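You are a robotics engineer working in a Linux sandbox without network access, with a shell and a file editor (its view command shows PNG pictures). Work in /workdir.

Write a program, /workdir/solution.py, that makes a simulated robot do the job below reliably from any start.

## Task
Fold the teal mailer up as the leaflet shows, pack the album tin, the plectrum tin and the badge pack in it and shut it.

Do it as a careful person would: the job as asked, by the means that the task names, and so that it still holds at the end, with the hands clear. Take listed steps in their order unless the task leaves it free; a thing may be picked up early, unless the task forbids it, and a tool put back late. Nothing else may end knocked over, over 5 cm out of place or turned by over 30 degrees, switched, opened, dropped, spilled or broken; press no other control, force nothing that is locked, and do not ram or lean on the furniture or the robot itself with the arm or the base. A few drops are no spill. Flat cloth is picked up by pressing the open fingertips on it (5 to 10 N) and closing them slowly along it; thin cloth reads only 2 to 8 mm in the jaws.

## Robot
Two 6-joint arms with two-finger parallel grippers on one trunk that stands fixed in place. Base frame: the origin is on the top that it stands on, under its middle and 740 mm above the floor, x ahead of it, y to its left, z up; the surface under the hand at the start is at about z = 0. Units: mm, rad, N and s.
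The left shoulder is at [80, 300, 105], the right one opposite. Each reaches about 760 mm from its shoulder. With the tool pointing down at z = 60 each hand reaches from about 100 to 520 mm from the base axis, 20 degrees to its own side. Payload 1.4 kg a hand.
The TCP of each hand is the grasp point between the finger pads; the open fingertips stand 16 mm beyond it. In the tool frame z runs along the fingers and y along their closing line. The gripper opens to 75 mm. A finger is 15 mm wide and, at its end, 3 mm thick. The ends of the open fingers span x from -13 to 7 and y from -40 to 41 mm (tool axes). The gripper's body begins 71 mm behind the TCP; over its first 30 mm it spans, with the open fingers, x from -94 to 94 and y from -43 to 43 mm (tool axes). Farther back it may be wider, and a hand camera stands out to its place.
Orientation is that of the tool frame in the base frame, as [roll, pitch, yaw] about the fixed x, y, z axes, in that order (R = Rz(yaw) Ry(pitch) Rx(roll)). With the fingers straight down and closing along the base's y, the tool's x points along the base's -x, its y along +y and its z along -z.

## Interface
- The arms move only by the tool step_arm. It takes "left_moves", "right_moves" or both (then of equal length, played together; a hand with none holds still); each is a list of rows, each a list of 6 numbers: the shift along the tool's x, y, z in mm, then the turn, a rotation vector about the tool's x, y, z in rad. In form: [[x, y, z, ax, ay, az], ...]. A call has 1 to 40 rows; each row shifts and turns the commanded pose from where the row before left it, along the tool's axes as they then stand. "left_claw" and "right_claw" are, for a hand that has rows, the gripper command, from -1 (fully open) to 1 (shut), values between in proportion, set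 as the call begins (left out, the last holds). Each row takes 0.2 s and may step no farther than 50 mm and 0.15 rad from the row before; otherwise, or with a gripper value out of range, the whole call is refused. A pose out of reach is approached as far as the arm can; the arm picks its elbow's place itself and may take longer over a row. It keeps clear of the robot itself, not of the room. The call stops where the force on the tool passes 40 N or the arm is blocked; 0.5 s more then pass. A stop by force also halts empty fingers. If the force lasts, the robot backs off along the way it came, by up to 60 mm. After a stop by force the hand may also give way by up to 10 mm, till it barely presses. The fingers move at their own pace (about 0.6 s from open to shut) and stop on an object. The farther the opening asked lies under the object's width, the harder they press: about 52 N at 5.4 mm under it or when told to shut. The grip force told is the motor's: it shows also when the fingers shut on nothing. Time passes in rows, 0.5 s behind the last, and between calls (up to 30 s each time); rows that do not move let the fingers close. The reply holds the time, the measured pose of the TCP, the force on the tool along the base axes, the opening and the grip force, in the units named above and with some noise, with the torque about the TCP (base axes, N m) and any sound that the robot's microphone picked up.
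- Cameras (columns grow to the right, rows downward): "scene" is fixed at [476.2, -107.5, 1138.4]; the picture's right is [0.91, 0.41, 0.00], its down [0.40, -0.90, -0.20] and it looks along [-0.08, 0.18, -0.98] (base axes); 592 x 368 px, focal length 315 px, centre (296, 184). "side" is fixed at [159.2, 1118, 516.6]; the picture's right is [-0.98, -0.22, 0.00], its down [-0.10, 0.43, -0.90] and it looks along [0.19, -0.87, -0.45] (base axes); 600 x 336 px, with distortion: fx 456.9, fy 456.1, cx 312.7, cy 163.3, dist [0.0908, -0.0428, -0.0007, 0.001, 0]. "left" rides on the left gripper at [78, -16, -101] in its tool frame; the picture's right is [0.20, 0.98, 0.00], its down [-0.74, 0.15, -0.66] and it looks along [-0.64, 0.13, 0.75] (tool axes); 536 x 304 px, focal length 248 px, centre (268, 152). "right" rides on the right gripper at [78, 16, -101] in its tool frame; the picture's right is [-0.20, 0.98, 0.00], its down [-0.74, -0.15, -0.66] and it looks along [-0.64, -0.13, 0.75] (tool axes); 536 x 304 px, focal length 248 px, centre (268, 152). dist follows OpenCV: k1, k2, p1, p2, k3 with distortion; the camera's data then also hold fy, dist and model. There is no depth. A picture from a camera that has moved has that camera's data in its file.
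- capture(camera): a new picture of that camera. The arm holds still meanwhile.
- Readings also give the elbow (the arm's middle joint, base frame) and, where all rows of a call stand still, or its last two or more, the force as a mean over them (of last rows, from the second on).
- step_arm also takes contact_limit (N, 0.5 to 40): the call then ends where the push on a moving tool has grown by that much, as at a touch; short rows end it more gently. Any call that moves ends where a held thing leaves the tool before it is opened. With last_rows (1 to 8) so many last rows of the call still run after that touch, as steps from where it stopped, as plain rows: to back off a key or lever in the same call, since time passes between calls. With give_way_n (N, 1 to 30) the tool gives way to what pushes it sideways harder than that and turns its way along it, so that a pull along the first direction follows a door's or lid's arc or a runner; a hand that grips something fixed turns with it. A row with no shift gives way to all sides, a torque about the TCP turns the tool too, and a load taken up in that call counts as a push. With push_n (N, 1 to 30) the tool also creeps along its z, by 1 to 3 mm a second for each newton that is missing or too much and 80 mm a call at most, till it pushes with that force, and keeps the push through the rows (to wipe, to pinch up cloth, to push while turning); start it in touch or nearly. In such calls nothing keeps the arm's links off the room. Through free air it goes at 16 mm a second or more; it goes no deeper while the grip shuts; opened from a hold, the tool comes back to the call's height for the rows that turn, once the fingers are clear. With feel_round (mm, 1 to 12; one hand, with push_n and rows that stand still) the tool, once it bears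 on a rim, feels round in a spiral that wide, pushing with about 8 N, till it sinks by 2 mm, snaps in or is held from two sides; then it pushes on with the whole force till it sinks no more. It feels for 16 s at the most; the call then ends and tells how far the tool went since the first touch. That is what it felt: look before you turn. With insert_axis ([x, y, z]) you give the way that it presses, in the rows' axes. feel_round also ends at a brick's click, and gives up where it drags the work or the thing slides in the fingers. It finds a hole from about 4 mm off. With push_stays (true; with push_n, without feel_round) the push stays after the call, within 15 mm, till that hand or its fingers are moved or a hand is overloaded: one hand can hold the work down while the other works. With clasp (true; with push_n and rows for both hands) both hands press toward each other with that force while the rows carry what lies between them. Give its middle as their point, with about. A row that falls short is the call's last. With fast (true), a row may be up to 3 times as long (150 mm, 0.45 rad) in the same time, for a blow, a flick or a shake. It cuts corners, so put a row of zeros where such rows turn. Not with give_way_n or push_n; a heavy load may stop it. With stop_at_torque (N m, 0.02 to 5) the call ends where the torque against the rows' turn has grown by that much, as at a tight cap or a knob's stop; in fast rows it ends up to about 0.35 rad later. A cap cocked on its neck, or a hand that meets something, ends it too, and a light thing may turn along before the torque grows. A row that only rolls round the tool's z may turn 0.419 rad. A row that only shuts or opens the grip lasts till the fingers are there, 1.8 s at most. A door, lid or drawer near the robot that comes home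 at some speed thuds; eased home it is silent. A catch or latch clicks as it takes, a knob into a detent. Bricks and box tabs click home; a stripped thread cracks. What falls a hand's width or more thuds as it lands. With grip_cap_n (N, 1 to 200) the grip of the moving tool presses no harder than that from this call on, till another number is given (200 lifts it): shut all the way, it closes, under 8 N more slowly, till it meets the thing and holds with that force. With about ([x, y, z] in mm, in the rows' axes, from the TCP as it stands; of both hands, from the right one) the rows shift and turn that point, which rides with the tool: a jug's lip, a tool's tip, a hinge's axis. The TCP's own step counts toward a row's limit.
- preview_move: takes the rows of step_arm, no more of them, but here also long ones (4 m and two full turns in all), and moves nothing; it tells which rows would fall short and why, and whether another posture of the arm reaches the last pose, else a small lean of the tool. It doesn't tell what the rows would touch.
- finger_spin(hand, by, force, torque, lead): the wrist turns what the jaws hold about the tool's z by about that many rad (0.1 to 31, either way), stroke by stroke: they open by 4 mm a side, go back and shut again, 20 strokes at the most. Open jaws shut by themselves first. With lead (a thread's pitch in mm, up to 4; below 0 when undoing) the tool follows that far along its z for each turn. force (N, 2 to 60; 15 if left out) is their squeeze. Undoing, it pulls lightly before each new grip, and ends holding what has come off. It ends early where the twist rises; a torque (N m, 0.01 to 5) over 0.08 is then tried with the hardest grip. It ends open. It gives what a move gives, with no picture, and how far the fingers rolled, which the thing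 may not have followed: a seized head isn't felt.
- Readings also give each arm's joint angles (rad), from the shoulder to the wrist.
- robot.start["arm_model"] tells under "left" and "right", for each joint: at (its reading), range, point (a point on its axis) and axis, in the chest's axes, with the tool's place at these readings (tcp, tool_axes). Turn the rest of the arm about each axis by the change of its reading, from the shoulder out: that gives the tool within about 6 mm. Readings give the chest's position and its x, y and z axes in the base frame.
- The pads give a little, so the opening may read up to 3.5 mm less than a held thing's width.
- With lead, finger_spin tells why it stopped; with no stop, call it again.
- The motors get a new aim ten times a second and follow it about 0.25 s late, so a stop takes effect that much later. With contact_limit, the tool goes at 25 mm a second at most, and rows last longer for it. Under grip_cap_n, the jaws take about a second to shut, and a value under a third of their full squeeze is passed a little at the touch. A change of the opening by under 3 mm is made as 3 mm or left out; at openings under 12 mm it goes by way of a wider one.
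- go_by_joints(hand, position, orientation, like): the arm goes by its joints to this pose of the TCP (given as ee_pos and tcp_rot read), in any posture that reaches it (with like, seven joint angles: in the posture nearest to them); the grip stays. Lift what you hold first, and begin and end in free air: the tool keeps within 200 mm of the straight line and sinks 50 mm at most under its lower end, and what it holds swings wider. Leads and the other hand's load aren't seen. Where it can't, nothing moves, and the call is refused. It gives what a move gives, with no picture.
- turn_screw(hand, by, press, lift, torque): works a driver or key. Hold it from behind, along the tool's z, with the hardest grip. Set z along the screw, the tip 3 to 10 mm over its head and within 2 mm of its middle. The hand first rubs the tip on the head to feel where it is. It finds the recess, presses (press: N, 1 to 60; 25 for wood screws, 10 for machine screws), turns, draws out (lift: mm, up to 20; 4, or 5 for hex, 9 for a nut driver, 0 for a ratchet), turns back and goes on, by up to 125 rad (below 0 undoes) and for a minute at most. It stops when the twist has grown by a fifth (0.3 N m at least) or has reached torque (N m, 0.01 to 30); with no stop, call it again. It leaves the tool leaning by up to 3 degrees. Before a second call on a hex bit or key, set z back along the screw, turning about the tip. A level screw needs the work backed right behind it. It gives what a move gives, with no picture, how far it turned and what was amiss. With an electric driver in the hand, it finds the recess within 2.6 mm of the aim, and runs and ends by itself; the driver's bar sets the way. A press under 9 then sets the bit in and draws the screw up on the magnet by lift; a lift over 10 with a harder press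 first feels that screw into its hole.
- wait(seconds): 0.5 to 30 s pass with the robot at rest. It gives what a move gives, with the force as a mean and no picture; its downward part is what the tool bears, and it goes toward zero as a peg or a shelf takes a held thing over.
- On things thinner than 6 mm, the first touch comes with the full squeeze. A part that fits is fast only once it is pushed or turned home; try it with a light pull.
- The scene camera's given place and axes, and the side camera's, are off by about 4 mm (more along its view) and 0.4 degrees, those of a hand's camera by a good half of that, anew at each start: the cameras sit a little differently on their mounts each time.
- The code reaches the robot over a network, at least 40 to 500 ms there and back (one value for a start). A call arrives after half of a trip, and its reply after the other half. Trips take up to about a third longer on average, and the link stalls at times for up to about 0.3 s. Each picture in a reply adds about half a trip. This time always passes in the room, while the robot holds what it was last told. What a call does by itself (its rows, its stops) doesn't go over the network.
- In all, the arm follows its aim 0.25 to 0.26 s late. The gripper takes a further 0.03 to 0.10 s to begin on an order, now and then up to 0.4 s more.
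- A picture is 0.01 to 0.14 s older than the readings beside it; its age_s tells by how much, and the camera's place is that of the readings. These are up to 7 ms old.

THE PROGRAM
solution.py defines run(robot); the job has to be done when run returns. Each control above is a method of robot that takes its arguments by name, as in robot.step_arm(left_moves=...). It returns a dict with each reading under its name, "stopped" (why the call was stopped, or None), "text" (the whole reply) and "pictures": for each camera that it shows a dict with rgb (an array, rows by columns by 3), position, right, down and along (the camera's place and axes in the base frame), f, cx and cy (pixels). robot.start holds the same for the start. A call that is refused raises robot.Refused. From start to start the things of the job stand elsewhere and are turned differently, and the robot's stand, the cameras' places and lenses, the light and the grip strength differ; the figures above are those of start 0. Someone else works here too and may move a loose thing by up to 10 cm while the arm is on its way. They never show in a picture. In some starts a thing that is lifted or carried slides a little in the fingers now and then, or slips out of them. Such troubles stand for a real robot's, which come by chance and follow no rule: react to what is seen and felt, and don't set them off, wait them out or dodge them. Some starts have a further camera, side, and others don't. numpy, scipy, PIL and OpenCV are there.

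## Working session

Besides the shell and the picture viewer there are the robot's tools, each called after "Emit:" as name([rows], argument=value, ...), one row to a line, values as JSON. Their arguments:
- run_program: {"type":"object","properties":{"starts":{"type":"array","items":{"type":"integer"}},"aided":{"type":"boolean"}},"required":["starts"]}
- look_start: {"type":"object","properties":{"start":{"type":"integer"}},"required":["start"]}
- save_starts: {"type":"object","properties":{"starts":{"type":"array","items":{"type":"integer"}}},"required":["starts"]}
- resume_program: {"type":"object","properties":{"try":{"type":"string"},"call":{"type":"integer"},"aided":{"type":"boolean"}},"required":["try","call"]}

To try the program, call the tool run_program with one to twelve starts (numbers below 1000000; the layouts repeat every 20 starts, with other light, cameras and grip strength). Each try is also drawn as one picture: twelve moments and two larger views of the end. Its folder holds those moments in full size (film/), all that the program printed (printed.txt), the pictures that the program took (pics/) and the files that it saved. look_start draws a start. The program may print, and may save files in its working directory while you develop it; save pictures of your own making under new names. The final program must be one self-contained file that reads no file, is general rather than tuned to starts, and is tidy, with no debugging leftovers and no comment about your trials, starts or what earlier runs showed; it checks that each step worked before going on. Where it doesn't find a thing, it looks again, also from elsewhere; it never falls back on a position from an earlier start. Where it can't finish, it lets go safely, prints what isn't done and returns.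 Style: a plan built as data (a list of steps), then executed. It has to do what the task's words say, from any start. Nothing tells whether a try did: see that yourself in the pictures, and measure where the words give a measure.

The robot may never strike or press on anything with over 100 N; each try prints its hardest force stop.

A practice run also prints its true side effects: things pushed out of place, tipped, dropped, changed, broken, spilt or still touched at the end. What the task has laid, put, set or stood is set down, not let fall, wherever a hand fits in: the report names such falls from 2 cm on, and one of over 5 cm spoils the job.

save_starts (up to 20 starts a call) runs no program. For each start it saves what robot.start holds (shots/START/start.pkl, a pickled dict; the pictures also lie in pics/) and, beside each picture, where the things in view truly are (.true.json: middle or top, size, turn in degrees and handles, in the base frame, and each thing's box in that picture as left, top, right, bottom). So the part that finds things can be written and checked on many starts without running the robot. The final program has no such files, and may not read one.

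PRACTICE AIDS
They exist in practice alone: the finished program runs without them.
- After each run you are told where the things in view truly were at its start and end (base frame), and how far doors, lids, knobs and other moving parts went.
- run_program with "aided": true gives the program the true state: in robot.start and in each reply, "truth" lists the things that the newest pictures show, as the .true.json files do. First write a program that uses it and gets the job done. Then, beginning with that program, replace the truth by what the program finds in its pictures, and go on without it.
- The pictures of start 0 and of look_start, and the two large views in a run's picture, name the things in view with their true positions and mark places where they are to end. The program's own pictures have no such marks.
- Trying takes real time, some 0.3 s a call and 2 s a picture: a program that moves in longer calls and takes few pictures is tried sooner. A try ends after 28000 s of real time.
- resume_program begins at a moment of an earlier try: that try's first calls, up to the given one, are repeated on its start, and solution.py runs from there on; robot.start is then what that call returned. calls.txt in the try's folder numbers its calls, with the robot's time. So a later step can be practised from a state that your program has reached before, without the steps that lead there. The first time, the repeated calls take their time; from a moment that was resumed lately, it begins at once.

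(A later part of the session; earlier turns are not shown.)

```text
truly, at the end (base frame, mm): teal mailer middle [326.0, -31.0, 2.0], turned -90.0 degrees; album tin middle [328.0, -27.0, 11.0], turned -179.0 degrees; plectrum tin middle [326.0, -24.0, 27.0], turned 180.0 degrees; badge pack middle [324.0, -29.0, 43.0], turned -2.0 degrees; mailer leaflet middle [579.0, 455.0, 133.0], turned -90.0 degrees; teal mailer right wall top middle [326.0, -126.0, 75.0], turned to 80.4 degrees (shut 90.0, open 0.0); teal mailer right outer wall middle [326.0, -129.0, 38.0], turned to 89.7 degrees (shut 90.0, open 0.0); teal mailer right front ear middle [293.0, -126.0, 37.0], turned to 89.5 degrees (shut 90.0, open 0.0); teal mailer right inner wall middle [326.0, -122.0, 40.0], turned to 99.0 degrees (shut 90.0, open 0.0); teal mailer right lid wing middle [327.0, -118.0, 45.0], turned to 89.2 degrees (shut 90.0, open 0.0); teal mailer right back ear middle [357.0, -126.0, 36.0], turned to 89.5 degrees (shut 90.0, open 0.0); bench video light middle [246.0, 760.0, 257.0], turned 54.0 degrees; teal mailer left wall top middle [326.0, 64.0, 75.0], turned to 81.0 degrees (shut 90.0, open 0.0); teal mailer left outer wall middle [327.0, 68.0, 38.0], turned to 89.7 degrees (shut 90.0, open 0.0); teal mailer left front ear middle [294.0, 64.0, 37.0], turned to 89.5 degrees (shut 90.0, open 0.0); teal mailer left inner wall middle [326.0, 61.0, 40.0], turned to 98.4 degrees (shut 90.0, open 0.0)
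truly, parts that move: teal mailer left front ear turns from 90 (shut) to 0 (open) degrees: -0 at the start, -34.6 to 166.5 on the way, 89.5 at the end; teal mailer left inner wall turns from 90 (shut) to 0 (open) degrees: 0 at the start, 0 to 105.8 on the way, 98.4 at the end; teal mailer left wall top turns from 90 (shut) to 0 (open) degrees: 0 at the start, 0 to 98.3 on the way, 81 at the end; teal mailer left outer wall turns from 90 (shut) to 0 (open) degrees: -0 at the start, -0.1 to 90.2 on the way, 89.7 at the end; teal mailer front wall turns from 90 (shut) to 0 (open) degrees: 0 at the start, 0 to 149.4 on the way, 89.3 at the end; teal mailer left lid wing turns from 90 (shut) to 0 (open) degrees: 0 at the start, 0 to 172 on the way, 103.2 at the end; teal mailer left back ear turns from 90 (shut) to 0 (open) degrees: 0 at the start, -36.3 to 171.8 on the way, 89.5 at the end; teal mailer tuck flap turns from 90 (shut) to 0 (open) degrees: -0 at the start, -0 to 126.1 on the way, 88.4 at the end

508 F=89 B=91 L=91 T=88 lFE=90 lBE=90 lWg=103 lO=90 lW=81 lI=98 rFE=90 rBE=90 rWg=89 rO=90 rW=80 rI=99 @326,-31,0,-90

start 55: the program ran to its end; ended at 913 s after 475 calls; force stops 0; side effects: none; picture: runs/064_start55/film.png
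truly, at the start (base frame, mm): teal mailer middle [346.0, 16.0, 2.0], turned 37.0 degrees; album tin middle [278.0, -255.0, 8.0], turned -164.0 degrees; teal mailer inside top [343.0, 20.0, 3.0], turned 37.0 degrees; plectrum tin middle [376.0, -351.0, 8.0], turned 163.0 degrees; badge pack middle [472.0, -194.0, 8.0], turned -41.0 degrees; teal mailer right lid wing middle [322.0, 236.0, 2.0], turned to 0.0 degrees (shut 90.0, open 0.0); teal mailer right back ear middle [385.0, 165.0, 2.0], turned to 0.0 degrees (shut 90.0, open 0.0); teal mailer left front ear middle [306.0, -132.0, 2.0], turned to -0.0 degrees (shut 90.0, open 0.0); teal mailer right inner wall middle [516.0, 146.0, 2.0], turned to 0.0 degrees (shut 90.0, open 0.0); teal mailer right wall top middle [485.0, 122.0, 2.0], turned to 0.0 degrees (shut 90.0, open 0.0); teal mailer right outer wall middle [453.0, 98.0, 2.0], turned to -0.0 degrees (shut 90.0, open 0.0); teal mailer lid middle [231.0, 167.0, 2.0], turned to -0.0 degrees (shut 90.0, open 0.0); teal mailer tuck flap middle [176.0, 239.0, 2.0], turned to -0.0 degrees (shut 90.0, open 0.0); teal mailer back wall middle [288.0, 93.0, 2.0], turned to -0.0 degrees (shut 90.0, open 0.0); teal mailer front wall middle [403.0, -59.0, 2.0], turned to 0.0 degrees (shut 90.0, open 0.0); teal mailer left outer wall middle [238.0, -65.0, 2.0], turned to -0.0 degrees (shut 90.0, open 0.0)
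truly, at the end (base frame, mm): teal mailer middle [307.0, -33.0, 2.0], turned -88.0 degrees; album tin middle [306.0, -38.0, 11.0], turned -178.0 degrees; plectrum tin middle [306.0, -39.0, 27.0], turned -178.0 degrees; badge pack middle [309.0, -34.0, 43.0], turned 1.0 degrees; teal mailer right wall top middle [310.0, -129.0, 75.0], turned to 81.2 degrees (shut 90.0, open 0.0); teal mailer right front ear middle [277.0, -129.0, 37.0], turned to 89.5 degrees (shut 90.0, open 0.0); teal mailer right outer wall middle [310.0, -132.0, 38.0], turned to 89.7 degrees (shut 90.0, open 0.0); teal mailer right inner wall middle [310.0, -125.0, 40.0], turned to 98.2 degrees (shut 90.0, open 0.0); teal mailer right lid wing middle [312.0, -121.0, 45.0], turned to 89.2 degrees (shut 90.0, open 0.0); teal mailer right back ear middle [342.0, -127.0, 36.0], turned to 89.5 degrees (shut 90.0, open 0.0); mailer leaflet middle [629.0, 505.0, 133.0], turned -90.0 degrees; teal mailer left wall top middle [305.0, 62.0, 75.0], turned to 80.7 degrees (shut 90.0, open 0.0); teal mailer left outer wall middle [304.0, 65.0, 38.0], turned to 89.7 degrees (shut 90.0, open 0.0); teal mailer left inner wall middle [305.0, 58.0, 40.0], turned to 98.6 degrees (shut 90.0, open 0.0); teal mailer left lid wing middle [306.0, 47.0, 46.0], turned to 103.1 degrees (shut 90.0, open 0.0); bench video light middle [296.0, 810.0, 257.0], turned 54.0 degrees
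truly, parts that move: teal mailer right lid wing turns from 90 (shut) to 0 (open) degrees: 0 at the start, 0 to 109.4 on the way, 89.2 at the end; teal mailer right back ear turns from 90 (shut) to 0 (open) degrees: 0 at the start, -49.2 to 172 on the way, 89.5 at the end; teal mailer left front ear turns from 90 (shut) to 0 (open) degrees: -0 at the start, -39.7 to 169.8 on the way, 89.5 at the end; teal mailer right inner wall turns from 90 (shut) to 0 (open) degrees: 0 at the start, 0 to 111 on the way, 98.2 at the end; teal mailer right wall top turns from 90 (shut) to 0 (open) degrees: 0 at the start, 0 to 95.4 on the way, 81.2 at the end; teal mailer right outer wall turns from 90 (shut) to 0 (open) degrees: -0 at the start, -0 to 90.2 on the way, 89.7 at the end; teal mailer lid turns from 90 (shut) to 0 (open) degrees: -0 at the start, -6.5 to 91.3 on the way, 91.3 at the end; teal mailer tuck flap turns from 90 (shut) to 0 (open) degrees: -0 at the start, -0 to 123.6 on the way, 88.4 at the end

475 F=89 B=91 L=91 T=88 lFE=90 lBE=90 lWg=103 lO=90 lW=81 lI=99 rFE=90 rBE=90 rWg=89 rO=90 rW=81 rI=98 @307,-33,0,-88

start 56: the program ran to its end; ended at 831 s after 443 calls; force stops 0; side effects: none; picture: runs/064_start56/film.png
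truly, at the start (base frame, mm): teal mailer middle [371.0, 120.0, 2.0], turned 13.0 degrees; album tin middle [261.0, -226.0, 8.0], turned 121.0 degrees; teal mailer inside top [370.0, 124.0, 3.0], turned 13.0 degrees; plectrum tin middle [377.0, -272.0, 8.0], turned 107.0 degrees; badge pack middle [506.0, -113.0, 8.0], turned 86.0 degrees; teal mailer right lid wing middle [440.0, 330.0, 2.0], turned to 0.0 degrees (shut 90.0, open 0.0); teal mailer lid middle [328.0, 305.0, 2.0], turned to -0.0 degrees (shut 90.0, open 0.0); teal mailer back wall middle [349.0, 213.0, 2.0], turned to -0.0 degrees (shut 90.0, open 0.0); teal mailer right back ear middle [468.0, 239.0, 2.0], turned to 0.0 degrees (shut 90.0, open 0.0); teal mailer tuck flap middle [308.0, 393.0, 2.0], turned to -0.0 degrees (shut 90.0, open 0.0); teal mailer left lid wing middle [217.0, 279.0, 2.0], turned to 0.0 degrees (shut 90.0, open 0.0); teal mailer right outer wall middle [502.0, 150.0, 2.0], turned to -0.0 degrees (shut 90.0, open 0.0); teal mailer left back ear middle [231.0, 184.0, 2.0], turned to 0.0 degrees (shut 90.0, open 0.0); teal mailer right wall top middle [541.0, 159.0, 2.0], turned to 0.0 degrees (shut 90.0, open 0.0); teal mailer right inner wall middle [579.0, 168.0, 2.0], turned to 0.0 degrees (shut 90.0, open 0.0); teal mailer left outer wall middle [239.0, 90.0, 2.0], turned to -0.0 degrees (shut 90.0, open 0.0)
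truly, at the end (base frame, mm): teal mailer middle [316.0, -13.0, 2.0], turned -88.0 degrees; teal mailer inside top [320.0, -13.0, 3.0], turned -88.0 degrees; plectrum tin middle [313.0, -12.0, 27.0], turned -178.0 degrees; badge pack middle [314.0, -13.0, 43.0], turned 2.0 degrees; teal mailer right wall top middle [318.0, -109.0, 75.0], turned to 80.8 degrees (shut 90.0, open 0.0); teal mailer right front ear middle [285.0, -109.0, 37.0], turned to 89.5 degrees (shut 90.0, open 0.0); teal mailer right outer wall middle [318.0, -112.0, 38.0], turned to 89.7 degrees (shut 90.0, open 0.0); teal mailer right inner wall middle [318.0, -105.0, 40.0], turned to 98.6 degrees (shut 90.0, open 0.0); teal mailer right lid wing middle [320.0, -101.0, 45.0], turned to 89.2 degrees (shut 90.0, open 0.0); teal mailer right back ear middle [350.0, -108.0, 36.0], turned to 89.5 degrees (shut 90.0, open 0.0); mailer leaflet middle [629.0, 505.0, 133.0], turned -90.0 degrees; teal mailer left wall top middle [313.0, 82.0, 75.0], turned to 80.6 degrees (shut 90.0, open 0.0); teal mailer left outer wall middle [313.0, 85.0, 38.0], turned to 89.7 degrees (shut 90.0, open 0.0); teal mailer left front ear middle [280.0, 81.0, 37.0], turned to 89.5 degrees (shut 90.0, open 0.0); teal mailer left back ear middle [345.0, 82.0, 36.0], turned to 89.5 degrees (shut 90.0, open 0.0); teal mailer left lid wing middle [315.0, 67.0, 46.0], turned to 103.2 degrees (shut 90.0, open 0.0)
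truly, parts that move: teal mailer right lid wing turns from 90 (shut) to 0 (open) degrees: 0 at the start, 0 to 107.4 on the way, 89.2 at the end; teal mailer lid turns from 90 (shut) to 0 (open) degrees: -0 at the start, -5.7 to 91.3 on the way, 91.3 at the end; teal mailer back wall turns from 90 (shut) to 0 (open) degrees: -0 at the start, -0.1 to 155.4 on the way, 91 at the end; teal mailer right back ear turns from 90 (shut) to 0 (open) degrees: 0 at the start, -51.8 to 171.7 on the way, 89.5 at the end; teal mailer tuck flap turns from 90 (shut) to 0 (open) degrees: -0 at the start, -0 to 119.1 on the way, 88.4 at the end; teal mailer left lid wing turns from 90 (shut) to 0 (open) degrees: 0 at the start, 0 to 172 on the way, 103.2 at the end; teal mailer right outer wall turns from 90 (shut) to 0 (open) degrees: -0 at the start, -0 to 90.3 on the way, 89.7 at the end; teal mailer left back ear turns from 90 (shut) to 0 (open) degrees: 0 at the start, -51.8 to 170.5 on the way, 89.5 at the end

443 F=89 B=91 L=91 T=88 lFE=90 lBE=90 lWg=103 lO=90 lW=81 lI=99 rFE=90 rBE=90 rWg=89 rO=90 rW=81 rI=99 @316,-13,0,-88

start 57: the program ran to its end; ended at 902 s after 551 calls; force stops 0; side effects: none; picture: runs/064_start57/film.png
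truly, at the start (base frame, mm): teal mailer middle [310.0, 102.0, 2.0], turned -95.0 degrees; album tin middle [199.0, -232.0, 8.0], turned -86.0 degrees; teal mailer inside top [314.0, 102.0, 3.0], turned -95.0 degrees; plectrum tin middle [345.0, -228.0, 8.0], turned -33.0 degrees; badge pack middle [492.0, -181.0, 8.0], turned -99.0 degrees; teal mailer left inner wall middle [330.0, 315.0, 2.0], turned to 0.0 degrees (shut 90.0, open 0.0); teal mailer left wall top middle [327.0, 276.0, 2.0], turned to 0.0 degrees (shut 90.0, open 0.0); teal mailer left back ear middle [415.0, 214.0, 2.0], turned to 0.0 degrees (shut 90.0, open 0.0); teal mailer left outer wall middle [323.0, 237.0, 2.0], turned to -0.0 degrees (shut 90.0, open 0.0); teal mailer left lid wing middle [509.0, 198.0, 2.0], turned to 0.0 degrees (shut 90.0, open 0.0); teal mailer left front ear middle [228.0, 232.0, 2.0], turned to -0.0 degrees (shut 90.0, open 0.0); teal mailer back wall middle [405.0, 93.0, 2.0], turned to -0.0 degrees (shut 90.0, open 0.0); teal mailer right inner wall middle [290.0, -111.0, 2.0], turned to 0.0 degrees (shut 90.0, open 0.0); teal mailer lid middle [499.0, 85.0, 2.0], turned to -0.0 degrees (shut 90.0, open 0.0); teal mailer right wall top middle [294.0, -72.0, 2.0], turned to 0.0 degrees (shut 90.0, open 0.0); teal mailer front wall middle [215.0, 111.0, 2.0], turned to -0.0 degrees (shut 90.0, open 0.0)
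truly, at the end (base frame, mm): teal mailer middle [322.0, -25.0, 2.0], turned -84.0 degrees; album tin middle [322.0, -27.0, 11.0], turned -174.0 degrees; teal mailer inside top [326.0, -24.0, 3.0], turned -84.0 degrees; plectrum tin middle [319.0, -28.0, 27.0], turned 4.0 degrees; badge pack middle [317.0, -27.0, 43.0], turned -175.0 degrees; teal mailer right wall top middle [332.0, -119.0, 75.0], turned to 80.7 degrees (shut 90.0, open 0.0); teal mailer right front ear middle [299.0, -123.0, 37.0], turned to 89.5 degrees (shut 90.0, open 0.0); teal mailer right outer wall middle [332.0, -123.0, 38.0], turned to 89.7 degrees (shut 90.0, open 0.0); teal mailer right inner wall middle [332.0, -116.0, 40.0], turned to 98.7 degrees (shut 90.0, open 0.0); teal mailer right lid wing middle [333.0, -111.0, 45.0], turned to 89.2 degrees (shut 90.0, open 0.0); teal mailer right back ear middle [364.0, -116.0, 36.0], turned to 89.5 degrees (shut 90.0, open 0.0); mailer leaflet middle [629.0, 505.0, 133.0], turned -90.0 degrees; teal mailer left wall top middle [312.0, 70.0, 75.0], turned to 81.1 degrees (shut 90.0, open 0.0); teal mailer left outer wall middle [312.0, 73.0, 38.0], turned to 89.7 degrees (shut 90.0, open 0.0); teal mailer left front ear middle [279.0, 66.0, 37.0], turned to 89.5 degrees (shut 90.0, open 0.0); teal mailer left inner wall middle [312.0, 66.0, 40.0], turned to 98.2 degrees (shut 90.0, open 0.0)
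truly, parts that move: teal mailer left inner wall turns from 90 (shut) to 0 (open) degrees: 0 at the start, 0 to 106.2 on the way, 98.2 at the end; teal mailer left wall top turns from 90 (shut) to 0 (open) degrees: 0 at the start, 0 to 98.2 on the way, 81.1 at the end; teal mailer left back ear turns from 90 (shut) to 0 (open) degrees: 0 at the start, -32.3 to 171.5 on the way, 89.5 at the end; teal mailer left outer wall turns from 90 (shut) to 0 (open) degrees: -0 at the start, -0.1 to 90.3 on the way, 89.7 at the end; teal mailer left lid wing turns from 90 (shut) to 0 (open) degrees: 0 at the start, 0 to 172 on the way, 103.2 at the end; teal mailer left front ear turns from 90 (shut) to 0 (open) degrees: -0 at the start, -34.4 to 170.8 on the way, 89.5 at the end; teal mailer back wall turns from 90 (shut) to 0 (open) degrees: -0 at the start, -0 to 150 on the way, 91 at the end; teal mailer right inner wall turns from 90 (shut) to 0 (open) degrees: 0 at the start, 0 to 109 on the way, 98.7 at the end
!424 the badge pack does not stay put.
!459 the badge pack does not stay put.
551 F=89 B=91 L=91 T=88 lFE=90 lBE=90 lWg=103 lO=90 lW=81 lI=98 rFE=90 rBE=90 rWg=89 rO=90 rW=81 rI=99 @322,-25,0,-84

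start 58: the program ran to its end; ended at 966 s after 528 calls; force stops 1, the hardest at 40 N; side effects: none; picture: runs/064_start58/film.png
truly, at the start (base frame, mm): teal mailer middle [296.0, 179.0, 2.0], turned 179.0 degrees; album tin middle [244.0, -201.0, 8.0], turned -85.0 degrees; teal mailer inside top [296.0, 175.0, 3.0], turned 179.0 degrees; plectrum tin middle [445.0, -129.0, 8.0], turned -108.0 degrees; badge pack middle [585.0, -63.0, 8.0], turned 80.0 degrees; teal mailer left front ear middle [419.0, 271.0, 2.0], turned to -0.0 degrees (shut 90.0, open 0.0); teal mailer front wall middle [298.0, 274.0, 2.0], turned to 0.0 degrees (shut 90.0, open 0.0); teal mailer left outer wall middle [431.0, 176.0, 2.0], turned to -0.0 degrees (shut 90.0, open 0.0); teal mailer left wall top middle [471.0, 175.0, 2.0], turned to 0.0 degrees (shut 90.0, open 0.0); teal mailer left inner wall middle [510.0, 174.0, 2.0], turned to 0.0 degrees (shut 90.0, open 0.0); teal mailer left back ear middle [415.0, 82.0, 2.0], turned to 0.0 degrees (shut 90.0, open 0.0); teal mailer right front ear middle [177.0, 276.0, 2.0], turned to -0.0 degrees (shut 90.0, open 0.0); teal mailer tuck flap middle [290.0, -101.0, 2.0], turned to -0.0 degrees (shut 90.0, open 0.0); teal mailer back wall middle [294.0, 83.0, 2.0], turned to -0.0 degrees (shut 90.0, open 0.0); teal mailer right outer wall middle [161.0, 182.0, 2.0], turned to -0.0 degrees (shut 90.0, open 0.0); teal mailer left lid wing middle [406.0, -13.0, 2.0], turned to 0.0 degrees (shut 90.0, open 0.0)
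truly, at the end (base frame, mm): teal mailer middle [329.0, -36.0, 2.0], turned -88.0 degrees; album tin middle [326.0, -39.0, 11.0], turned -177.0 degrees; teal mailer inside top [333.0, -36.0, 3.0], turned -88.0 degrees; plectrum tin middle [330.0, -39.0, 27.0], turned -177.0 degrees; badge pack middle [326.0, -39.0, 43.0], turned 2.0 degrees; teal mailer right wall top middle [333.0, -131.0, 75.0], turned to 81.4 degrees (shut 90.0, open 0.0); teal mailer right front ear middle [300.0, -133.0, 37.0], turned to 89.5 degrees (shut 90.0, open 0.0); teal mailer right outer wall middle [333.0, -135.0, 38.0], turned to 89.7 degrees (shut 90.0, open 0.0); teal mailer right inner wall middle [333.0, -128.0, 40.0], turned to 98.0 degrees (shut 90.0, open 0.0); teal mailer right lid wing middle [334.0, -124.0, 45.0], turned to 89.2 degrees (shut 90.0, open 0.0); teal mailer right back ear middle [365.0, -130.0, 36.0], turned to 89.5 degrees (shut 90.0, open 0.0); mailer leaflet middle [629.0, 505.0, 133.0], turned -90.0 degrees; teal mailer left wall top middle [325.0, 59.0, 75.0], turned to 80.5 degrees (shut 90.0, open 0.0); teal mailer left outer wall middle [325.0, 62.0, 38.0], turned to 89.7 degrees (shut 90.0, open 0.0); teal mailer left front ear middle [292.0, 57.0, 37.0], turned to 89.5 degrees (shut 90.0, open 0.0); teal mailer left inner wall middle [325.0, 55.0, 40.0], turned to 98.8 degrees (shut 90.0, open 0.0)
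truly, parts that move: teal mailer left front ear turns from 90 (shut) to 0 (open) degrees: -0 at the start, -43 to 167.8 on the way, 89.5 at the end; teal mailer front wall turns from 90 (shut) to 0 (open) degrees: 0 at the start, -0.1 to 151.9 on the way, 89.3 at the end; teal mailer left outer wall turns from 90 (shut) to 0 (open) degrees: -0 at the start, -0.1 to 90.2 on the way, 89.7 at the end; teal mailer left wall top turns from 90 (shut) to 0 (open) degrees: 0 at the start, 0 to 98.2 on the way, 80.5 at the end; teal mailer left inner wall turns from 90 (shut) to 0 (open) degrees: 0 at the start, 0 to 108.6 on the way, 98.8 at the end; teal mailer left back ear turns from 90 (shut) to 0 (open) degrees: 0 at the start, -62.3 to 170.2 on the way, 89.5 at the end; teal mailer right front ear turns from 90 (shut) to 0 (open) degrees: -0 at the start, -43 to 169.9 on the way, 89.5 at the end; teal mailer tuck flap turns from 90 (shut) to 0 (open) degrees: -0 at the start, -0 to 122.1 on the way, 88.4 at the end

528 F=89 B=91 L=91 T=88 lFE=90 lBE=90 lWg=103 lO=90 lW=80 lI=99 rFE=90 rBE=90 rWg=89 rO=90 rW=81 rI=98 @329,-36,0,-88

start 59: the program ran to its end; ended at 980 s after 571 calls; force stops 0; side effects: none; picture: runs/064_start59/film.png
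truly, at the start (base frame, mm): teal mailer middle [268.0, 130.0, 2.0], turned -114.0 degrees; album tin middle [531.0, -295.0, 8.0], turned -3.0 degrees; teal mailer inside top [271.0, 128.0, 3.0], turned -114.0 degrees; plectrum tin middle [295.0, -163.0, 8.0], turned -131.0 degrees; badge pack middle [494.0, -134.0, 8.0], turned -35.0 degrees; teal mailer left inner wall middle [355.0, 325.0, 2.0], turned to 0.0 degrees (shut 90.0, open 0.0); teal mailer left wall top middle [339.0, 290.0, 2.0], turned to 0.0 degrees (shut 90.0, open 0.0); teal mailer left outer wall middle [323.0, 253.0, 2.0], turned to -0.0 degrees (shut 90.0, open 0.0); teal mailer left back ear middle [403.0, 202.0, 2.0], turned to 0.0 degrees (shut 90.0, open 0.0); teal mailer left lid wing middle [487.0, 157.0, 2.0], turned to 0.0 degrees (shut 90.0, open 0.0); teal mailer left front ear middle [232.0, 279.0, 2.0], turned to -0.0 degrees (shut 90.0, open 0.0); teal mailer back wall middle [355.0, 91.0, 2.0], turned to -0.0 degrees (shut 90.0, open 0.0); teal mailer lid middle [441.0, 53.0, 2.0], turned to -0.0 degrees (shut 90.0, open 0.0); teal mailer front wall middle [181.0, 169.0, 2.0], turned to -0.0 degrees (shut 90.0, open 0.0); teal mailer right lid wing middle [394.0, -52.0, 2.0], turned to 0.0 degrees (shut 90.0, open 0.0); mailer leaflet middle [629.0, 505.0, 133.0], turned -90.0 degrees
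truly, at the end (base frame, mm): teal mailer middle [354.0, -19.0, 2.0], turned -86.0 degrees; album tin middle [356.0, -20.0, 11.0], turned 6.0 degrees; plectrum tin middle [351.0, -20.0, 27.0], turned -176.0 degrees; badge pack middle [348.0, -20.0, 43.0], turned 4.0 degrees; teal mailer right wall top middle [360.0, -114.0, 75.0], turned to 81.3 degrees (shut 90.0, open 0.0); teal mailer right front ear middle [327.0, -116.0, 37.0], turned to 89.5 degrees (shut 90.0, open 0.0); teal mailer right outer wall middle [361.0, -118.0, 38.0], turned to 89.7 degrees (shut 90.0, open 0.0); teal mailer right inner wall middle [360.0, -110.0, 40.0], turned to 98.1 degrees (shut 90.0, open 0.0); teal mailer right lid wing middle [361.0, -106.0, 45.0], turned to 89.2 degrees (shut 90.0, open 0.0); teal mailer right back ear middle [392.0, -112.0, 36.0], turned to 89.5 degrees (shut 90.0, open 0.0); mailer leaflet middle [629.0, 505.0, 133.0], turned -90.0 degrees; teal mailer left wall top middle [347.0, 76.0, 75.0], turned to 80.7 degrees (shut 90.0, open 0.0); teal mailer left outer wall middle [347.0, 79.0, 38.0], turned to 89.7 degrees (shut 90.0, open 0.0); teal mailer left front ear middle [314.0, 73.0, 37.0], turned to 89.5 degrees (shut 90.0, open 0.0); teal mailer left inner wall middle [348.0, 72.0, 40.0], turned to 98.7 degrees (shut 90.0, open 0.0); teal mailer left back ear middle [379.0, 78.0, 36.0], turned to 89.5 degrees (shut 90.0, open 0.0)
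truly, parts that move: teal mailer left inner wall turns from 90 (shut) to 0 (open) degrees: 0 at the start, -0.1 to 105.3 on the way, 98.7 at the end; teal mailer left wall top turns from 90 (shut) to 0 (open) degrees: 0 at the start, 0 to 98.2 on the way, 80.7 at the end; teal mailer left outer wall turns from 90 (shut) to 0 (open) degrees: -0 at the start, -0.1 to 89.8 on the way, 89.7 at the end; teal mailer left back ear turns from 90 (shut) to 0 (open) degrees: 0 at the start, -39.4 to 171.7 on the way, 89.5 at the end; teal mailer left lid wing turns from 90 (shut) to 0 (open) degrees: 0 at the start, 0 to 172 on the way, 103.2 at the end; teal mailer left front ear turns from 90 (shut) to 0 (open) degrees: -0 at the start, -31.9 to 164.8 on the way, 89.5 at the end; teal mailer back wall turns from 90 (shut) to 0 (open) degrees: -0 at the start, -0 to 152 on the way, 91 at the end; teal mailer lid turns from 90 (shut) to 0 (open) degrees: -0 at the start, -2.5 to 91.3 on the way, 91.3 at the end
!432 the plectrum tin does not stay put.
!469 the plectrum tin does not stay put.
571 F=89 B=91 L=91 T=88 lFE=90 lBE=90 lWg=103 lO=90 lW=81 lI=99 rFE=90 rBE=90 rWg=89 rO=90 rW=81 rI=98 @354,-19,0,-86

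start 42: the program ran to its end; ended at 128 s after 61 calls; force stops 0; side effects: none; picture: runs/064_start42/film.png
truly, at the start (base frame, mm): teal mailer middle [416.0, 39.0, 2.0], turned -93.0 degrees; album tin middle [189.0, -181.0, 8.0], turned 125.0 degrees; teal mailer inside top [420.0, 39.0, 3.0], turned -93.0 degrees; plectrum tin middle [548.0, -227.0, 8.0], turned -93.0 degrees; badge pack middle [302.0, -261.0, 8.0], turned 136.0 degrees; teal mailer left inner wall middle [426.0, 253.0, 2.0], turned to 0.0 degrees (shut 90.0, open 0.0); teal mailer left wall top middle [424.0, 214.0, 2.0], turned to 0.0 degrees (shut 90.0, open 0.0); teal mailer left outer wall middle [423.0, 174.0, 2.0], turned to -0.0 degrees (shut 90.0, open 0.0); teal mailer right inner wall middle [406.0, -175.0, 2.0], turned to 0.0 degrees (shut 90.0, open 0.0); teal mailer left front ear middle [328.0, 165.0, 2.0], turned to -0.0 degrees (shut 90.0, open 0.0); teal mailer right wall top middle [408.0, -135.0, 2.0], turned to 0.0 degrees (shut 90.0, open 0.0); teal mailer left back ear middle [516.0, 156.0, 2.0], turned to 0.0 degrees (shut 90.0, open 0.0); teal mailer right outer wall middle [410.0, -96.0, 2.0], turned to -0.0 degrees (shut 90.0, open 0.0); teal mailer right front ear middle [316.0, -78.0, 2.0], turned to -0.0 degrees (shut 90.0, open 0.0); teal mailer right back ear middle [504.0, -87.0, 2.0], turned to 0.0 degrees (shut 90.0, open 0.0); teal mailer left lid wing middle [611.0, 144.0, 2.0], turned to 0.0 degrees (shut 90.0, open 0.0)
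truly, at the end (base frame, mm): teal mailer middle [330.0, -11.0, 2.0], turned -106.0 degrees; album tin middle [490.0, -420.0, 8.0], turned 0.0 degrees; teal mailer inside top [334.0, -12.0, 3.0], turned -106.0 degrees; plectrum tin middle [289.0, -424.0, 8.0], turned 180.0 degrees; badge pack middle [378.0, -421.0, 8.0], turned 180.0 degrees; teal mailer left front ear middle [271.0, 131.0, 2.0], turned to 0.1 degrees (shut 90.0, open 0.0); teal mailer right back ear middle [388.0, -153.0, 2.0], turned to 0.1 degrees (shut 90.0, open 0.0); teal mailer right wall top middle [283.0, -179.0, 2.0], turned to 0.1 degrees (shut 90.0, open 0.0); teal mailer right inner wall middle [272.0, -217.0, 2.0], turned to 0.0 degrees (shut 90.0, open 0.0); teal mailer right outer wall middle [294.0, -141.0, 2.0], turned to -0.0 degrees (shut 90.0, open 0.0); teal mailer front wall middle [238.0, 15.0, 2.0], turned to -0.0 degrees (shut 90.0, open 0.0); teal mailer right lid wing middle [481.0, -172.0, 2.0], turned to 0.0 degrees (shut 90.0, open 0.0); teal mailer left outer wall middle [366.0, 119.0, 2.0], turned to -0.0 degrees (shut 90.0, open 0.0); teal mailer left wall top middle [376.0, 158.0, 2.0], turned to 0.0 degrees (shut 90.0, open 0.0); teal mailer back wall middle [422.0, -36.0, 2.0], turned to 0.0 degrees (shut 90.0, open 0.0); teal mailer left inner wall middle [387.0, 196.0, 2.0], turned to 0.0 degrees (shut 90.0, open 0.0)
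truly, parts that move: teal mailer left inner wall turns from 90 (shut) to 0 (open) degrees: 0 at the start, 0 to 0 on the way, 0 at the end; teal mailer left wall top turns from 90 (shut) to 0 (open) degrees: 0 at the start, 0 to 0 on the way, 0 at the end; teal mailer left outer wall turns from 90 (shut) to 0 (open) degrees: -0 at the start, -0 to -0 on the way, -0 at the end; teal mailer right inner wall turns from 90 (shut) to 0 (open) degrees: 0 at the start, 0 to 0 on the way, 0 at the end; teal mailer left front ear turns from 90 (shut) to 0 (open) degrees: -0 at the start, -0.1 to 0.1 on the way, 0.1 at the end; teal mailer right wall top turns from 90 (shut) to 0 (open) degrees: 0 at the start, 0 to 0.1 on the way, 0.1 at the end; teal mailer left back ear turns from 90 (shut) to 0 (open) degrees: 0 at the start, 0 to 0 on the way, 0 at the end; teal mailer right outer wall turns from 90 (shut) to 0 (open) degrees: -0 at the start, -0 to -0 on the way, -0 at the end
/workdir/core.py", line 1466, in slide
    stroke(rig, clasp, turn, axes)
    ~~~~~~^^^^^^^^^^^^^^^^^^^^^^^^
  File "/workdir/dev.py", line 111, in stroke
    return _stroke(rig,clasp,turn,axes)
  File "/workdir/core.py", line 1447, in stroke
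    rig.belief.lay(hubs[index] - rz(turn) @ R @ HUB, rig.belief.mean[5] + turn, 10)
                   ~~~~^^^^^^^
IndexError: index 13 is out of bounds for axis 0 with size 13

61  @330,-11,0,-106
```

```bash
cd /workdir; wc -l src/*.py; ls
```

```text
  201 src/a_geom.py
   98 src/b_arm.py
  243 src/c_view.py
  180 src/d_belief.py
  406 src/e_motion.py
  796 src/f_steps.py
   74 src/g_plan.py
 1998 total
L
P
V
__pycache__
build.py
core.py
dbg.py
dev.py
geo.py
kin.py
lib.py
model.py
ops.py
pics
runs
shots
solution.py
src
start0
tmp
tools.py
```

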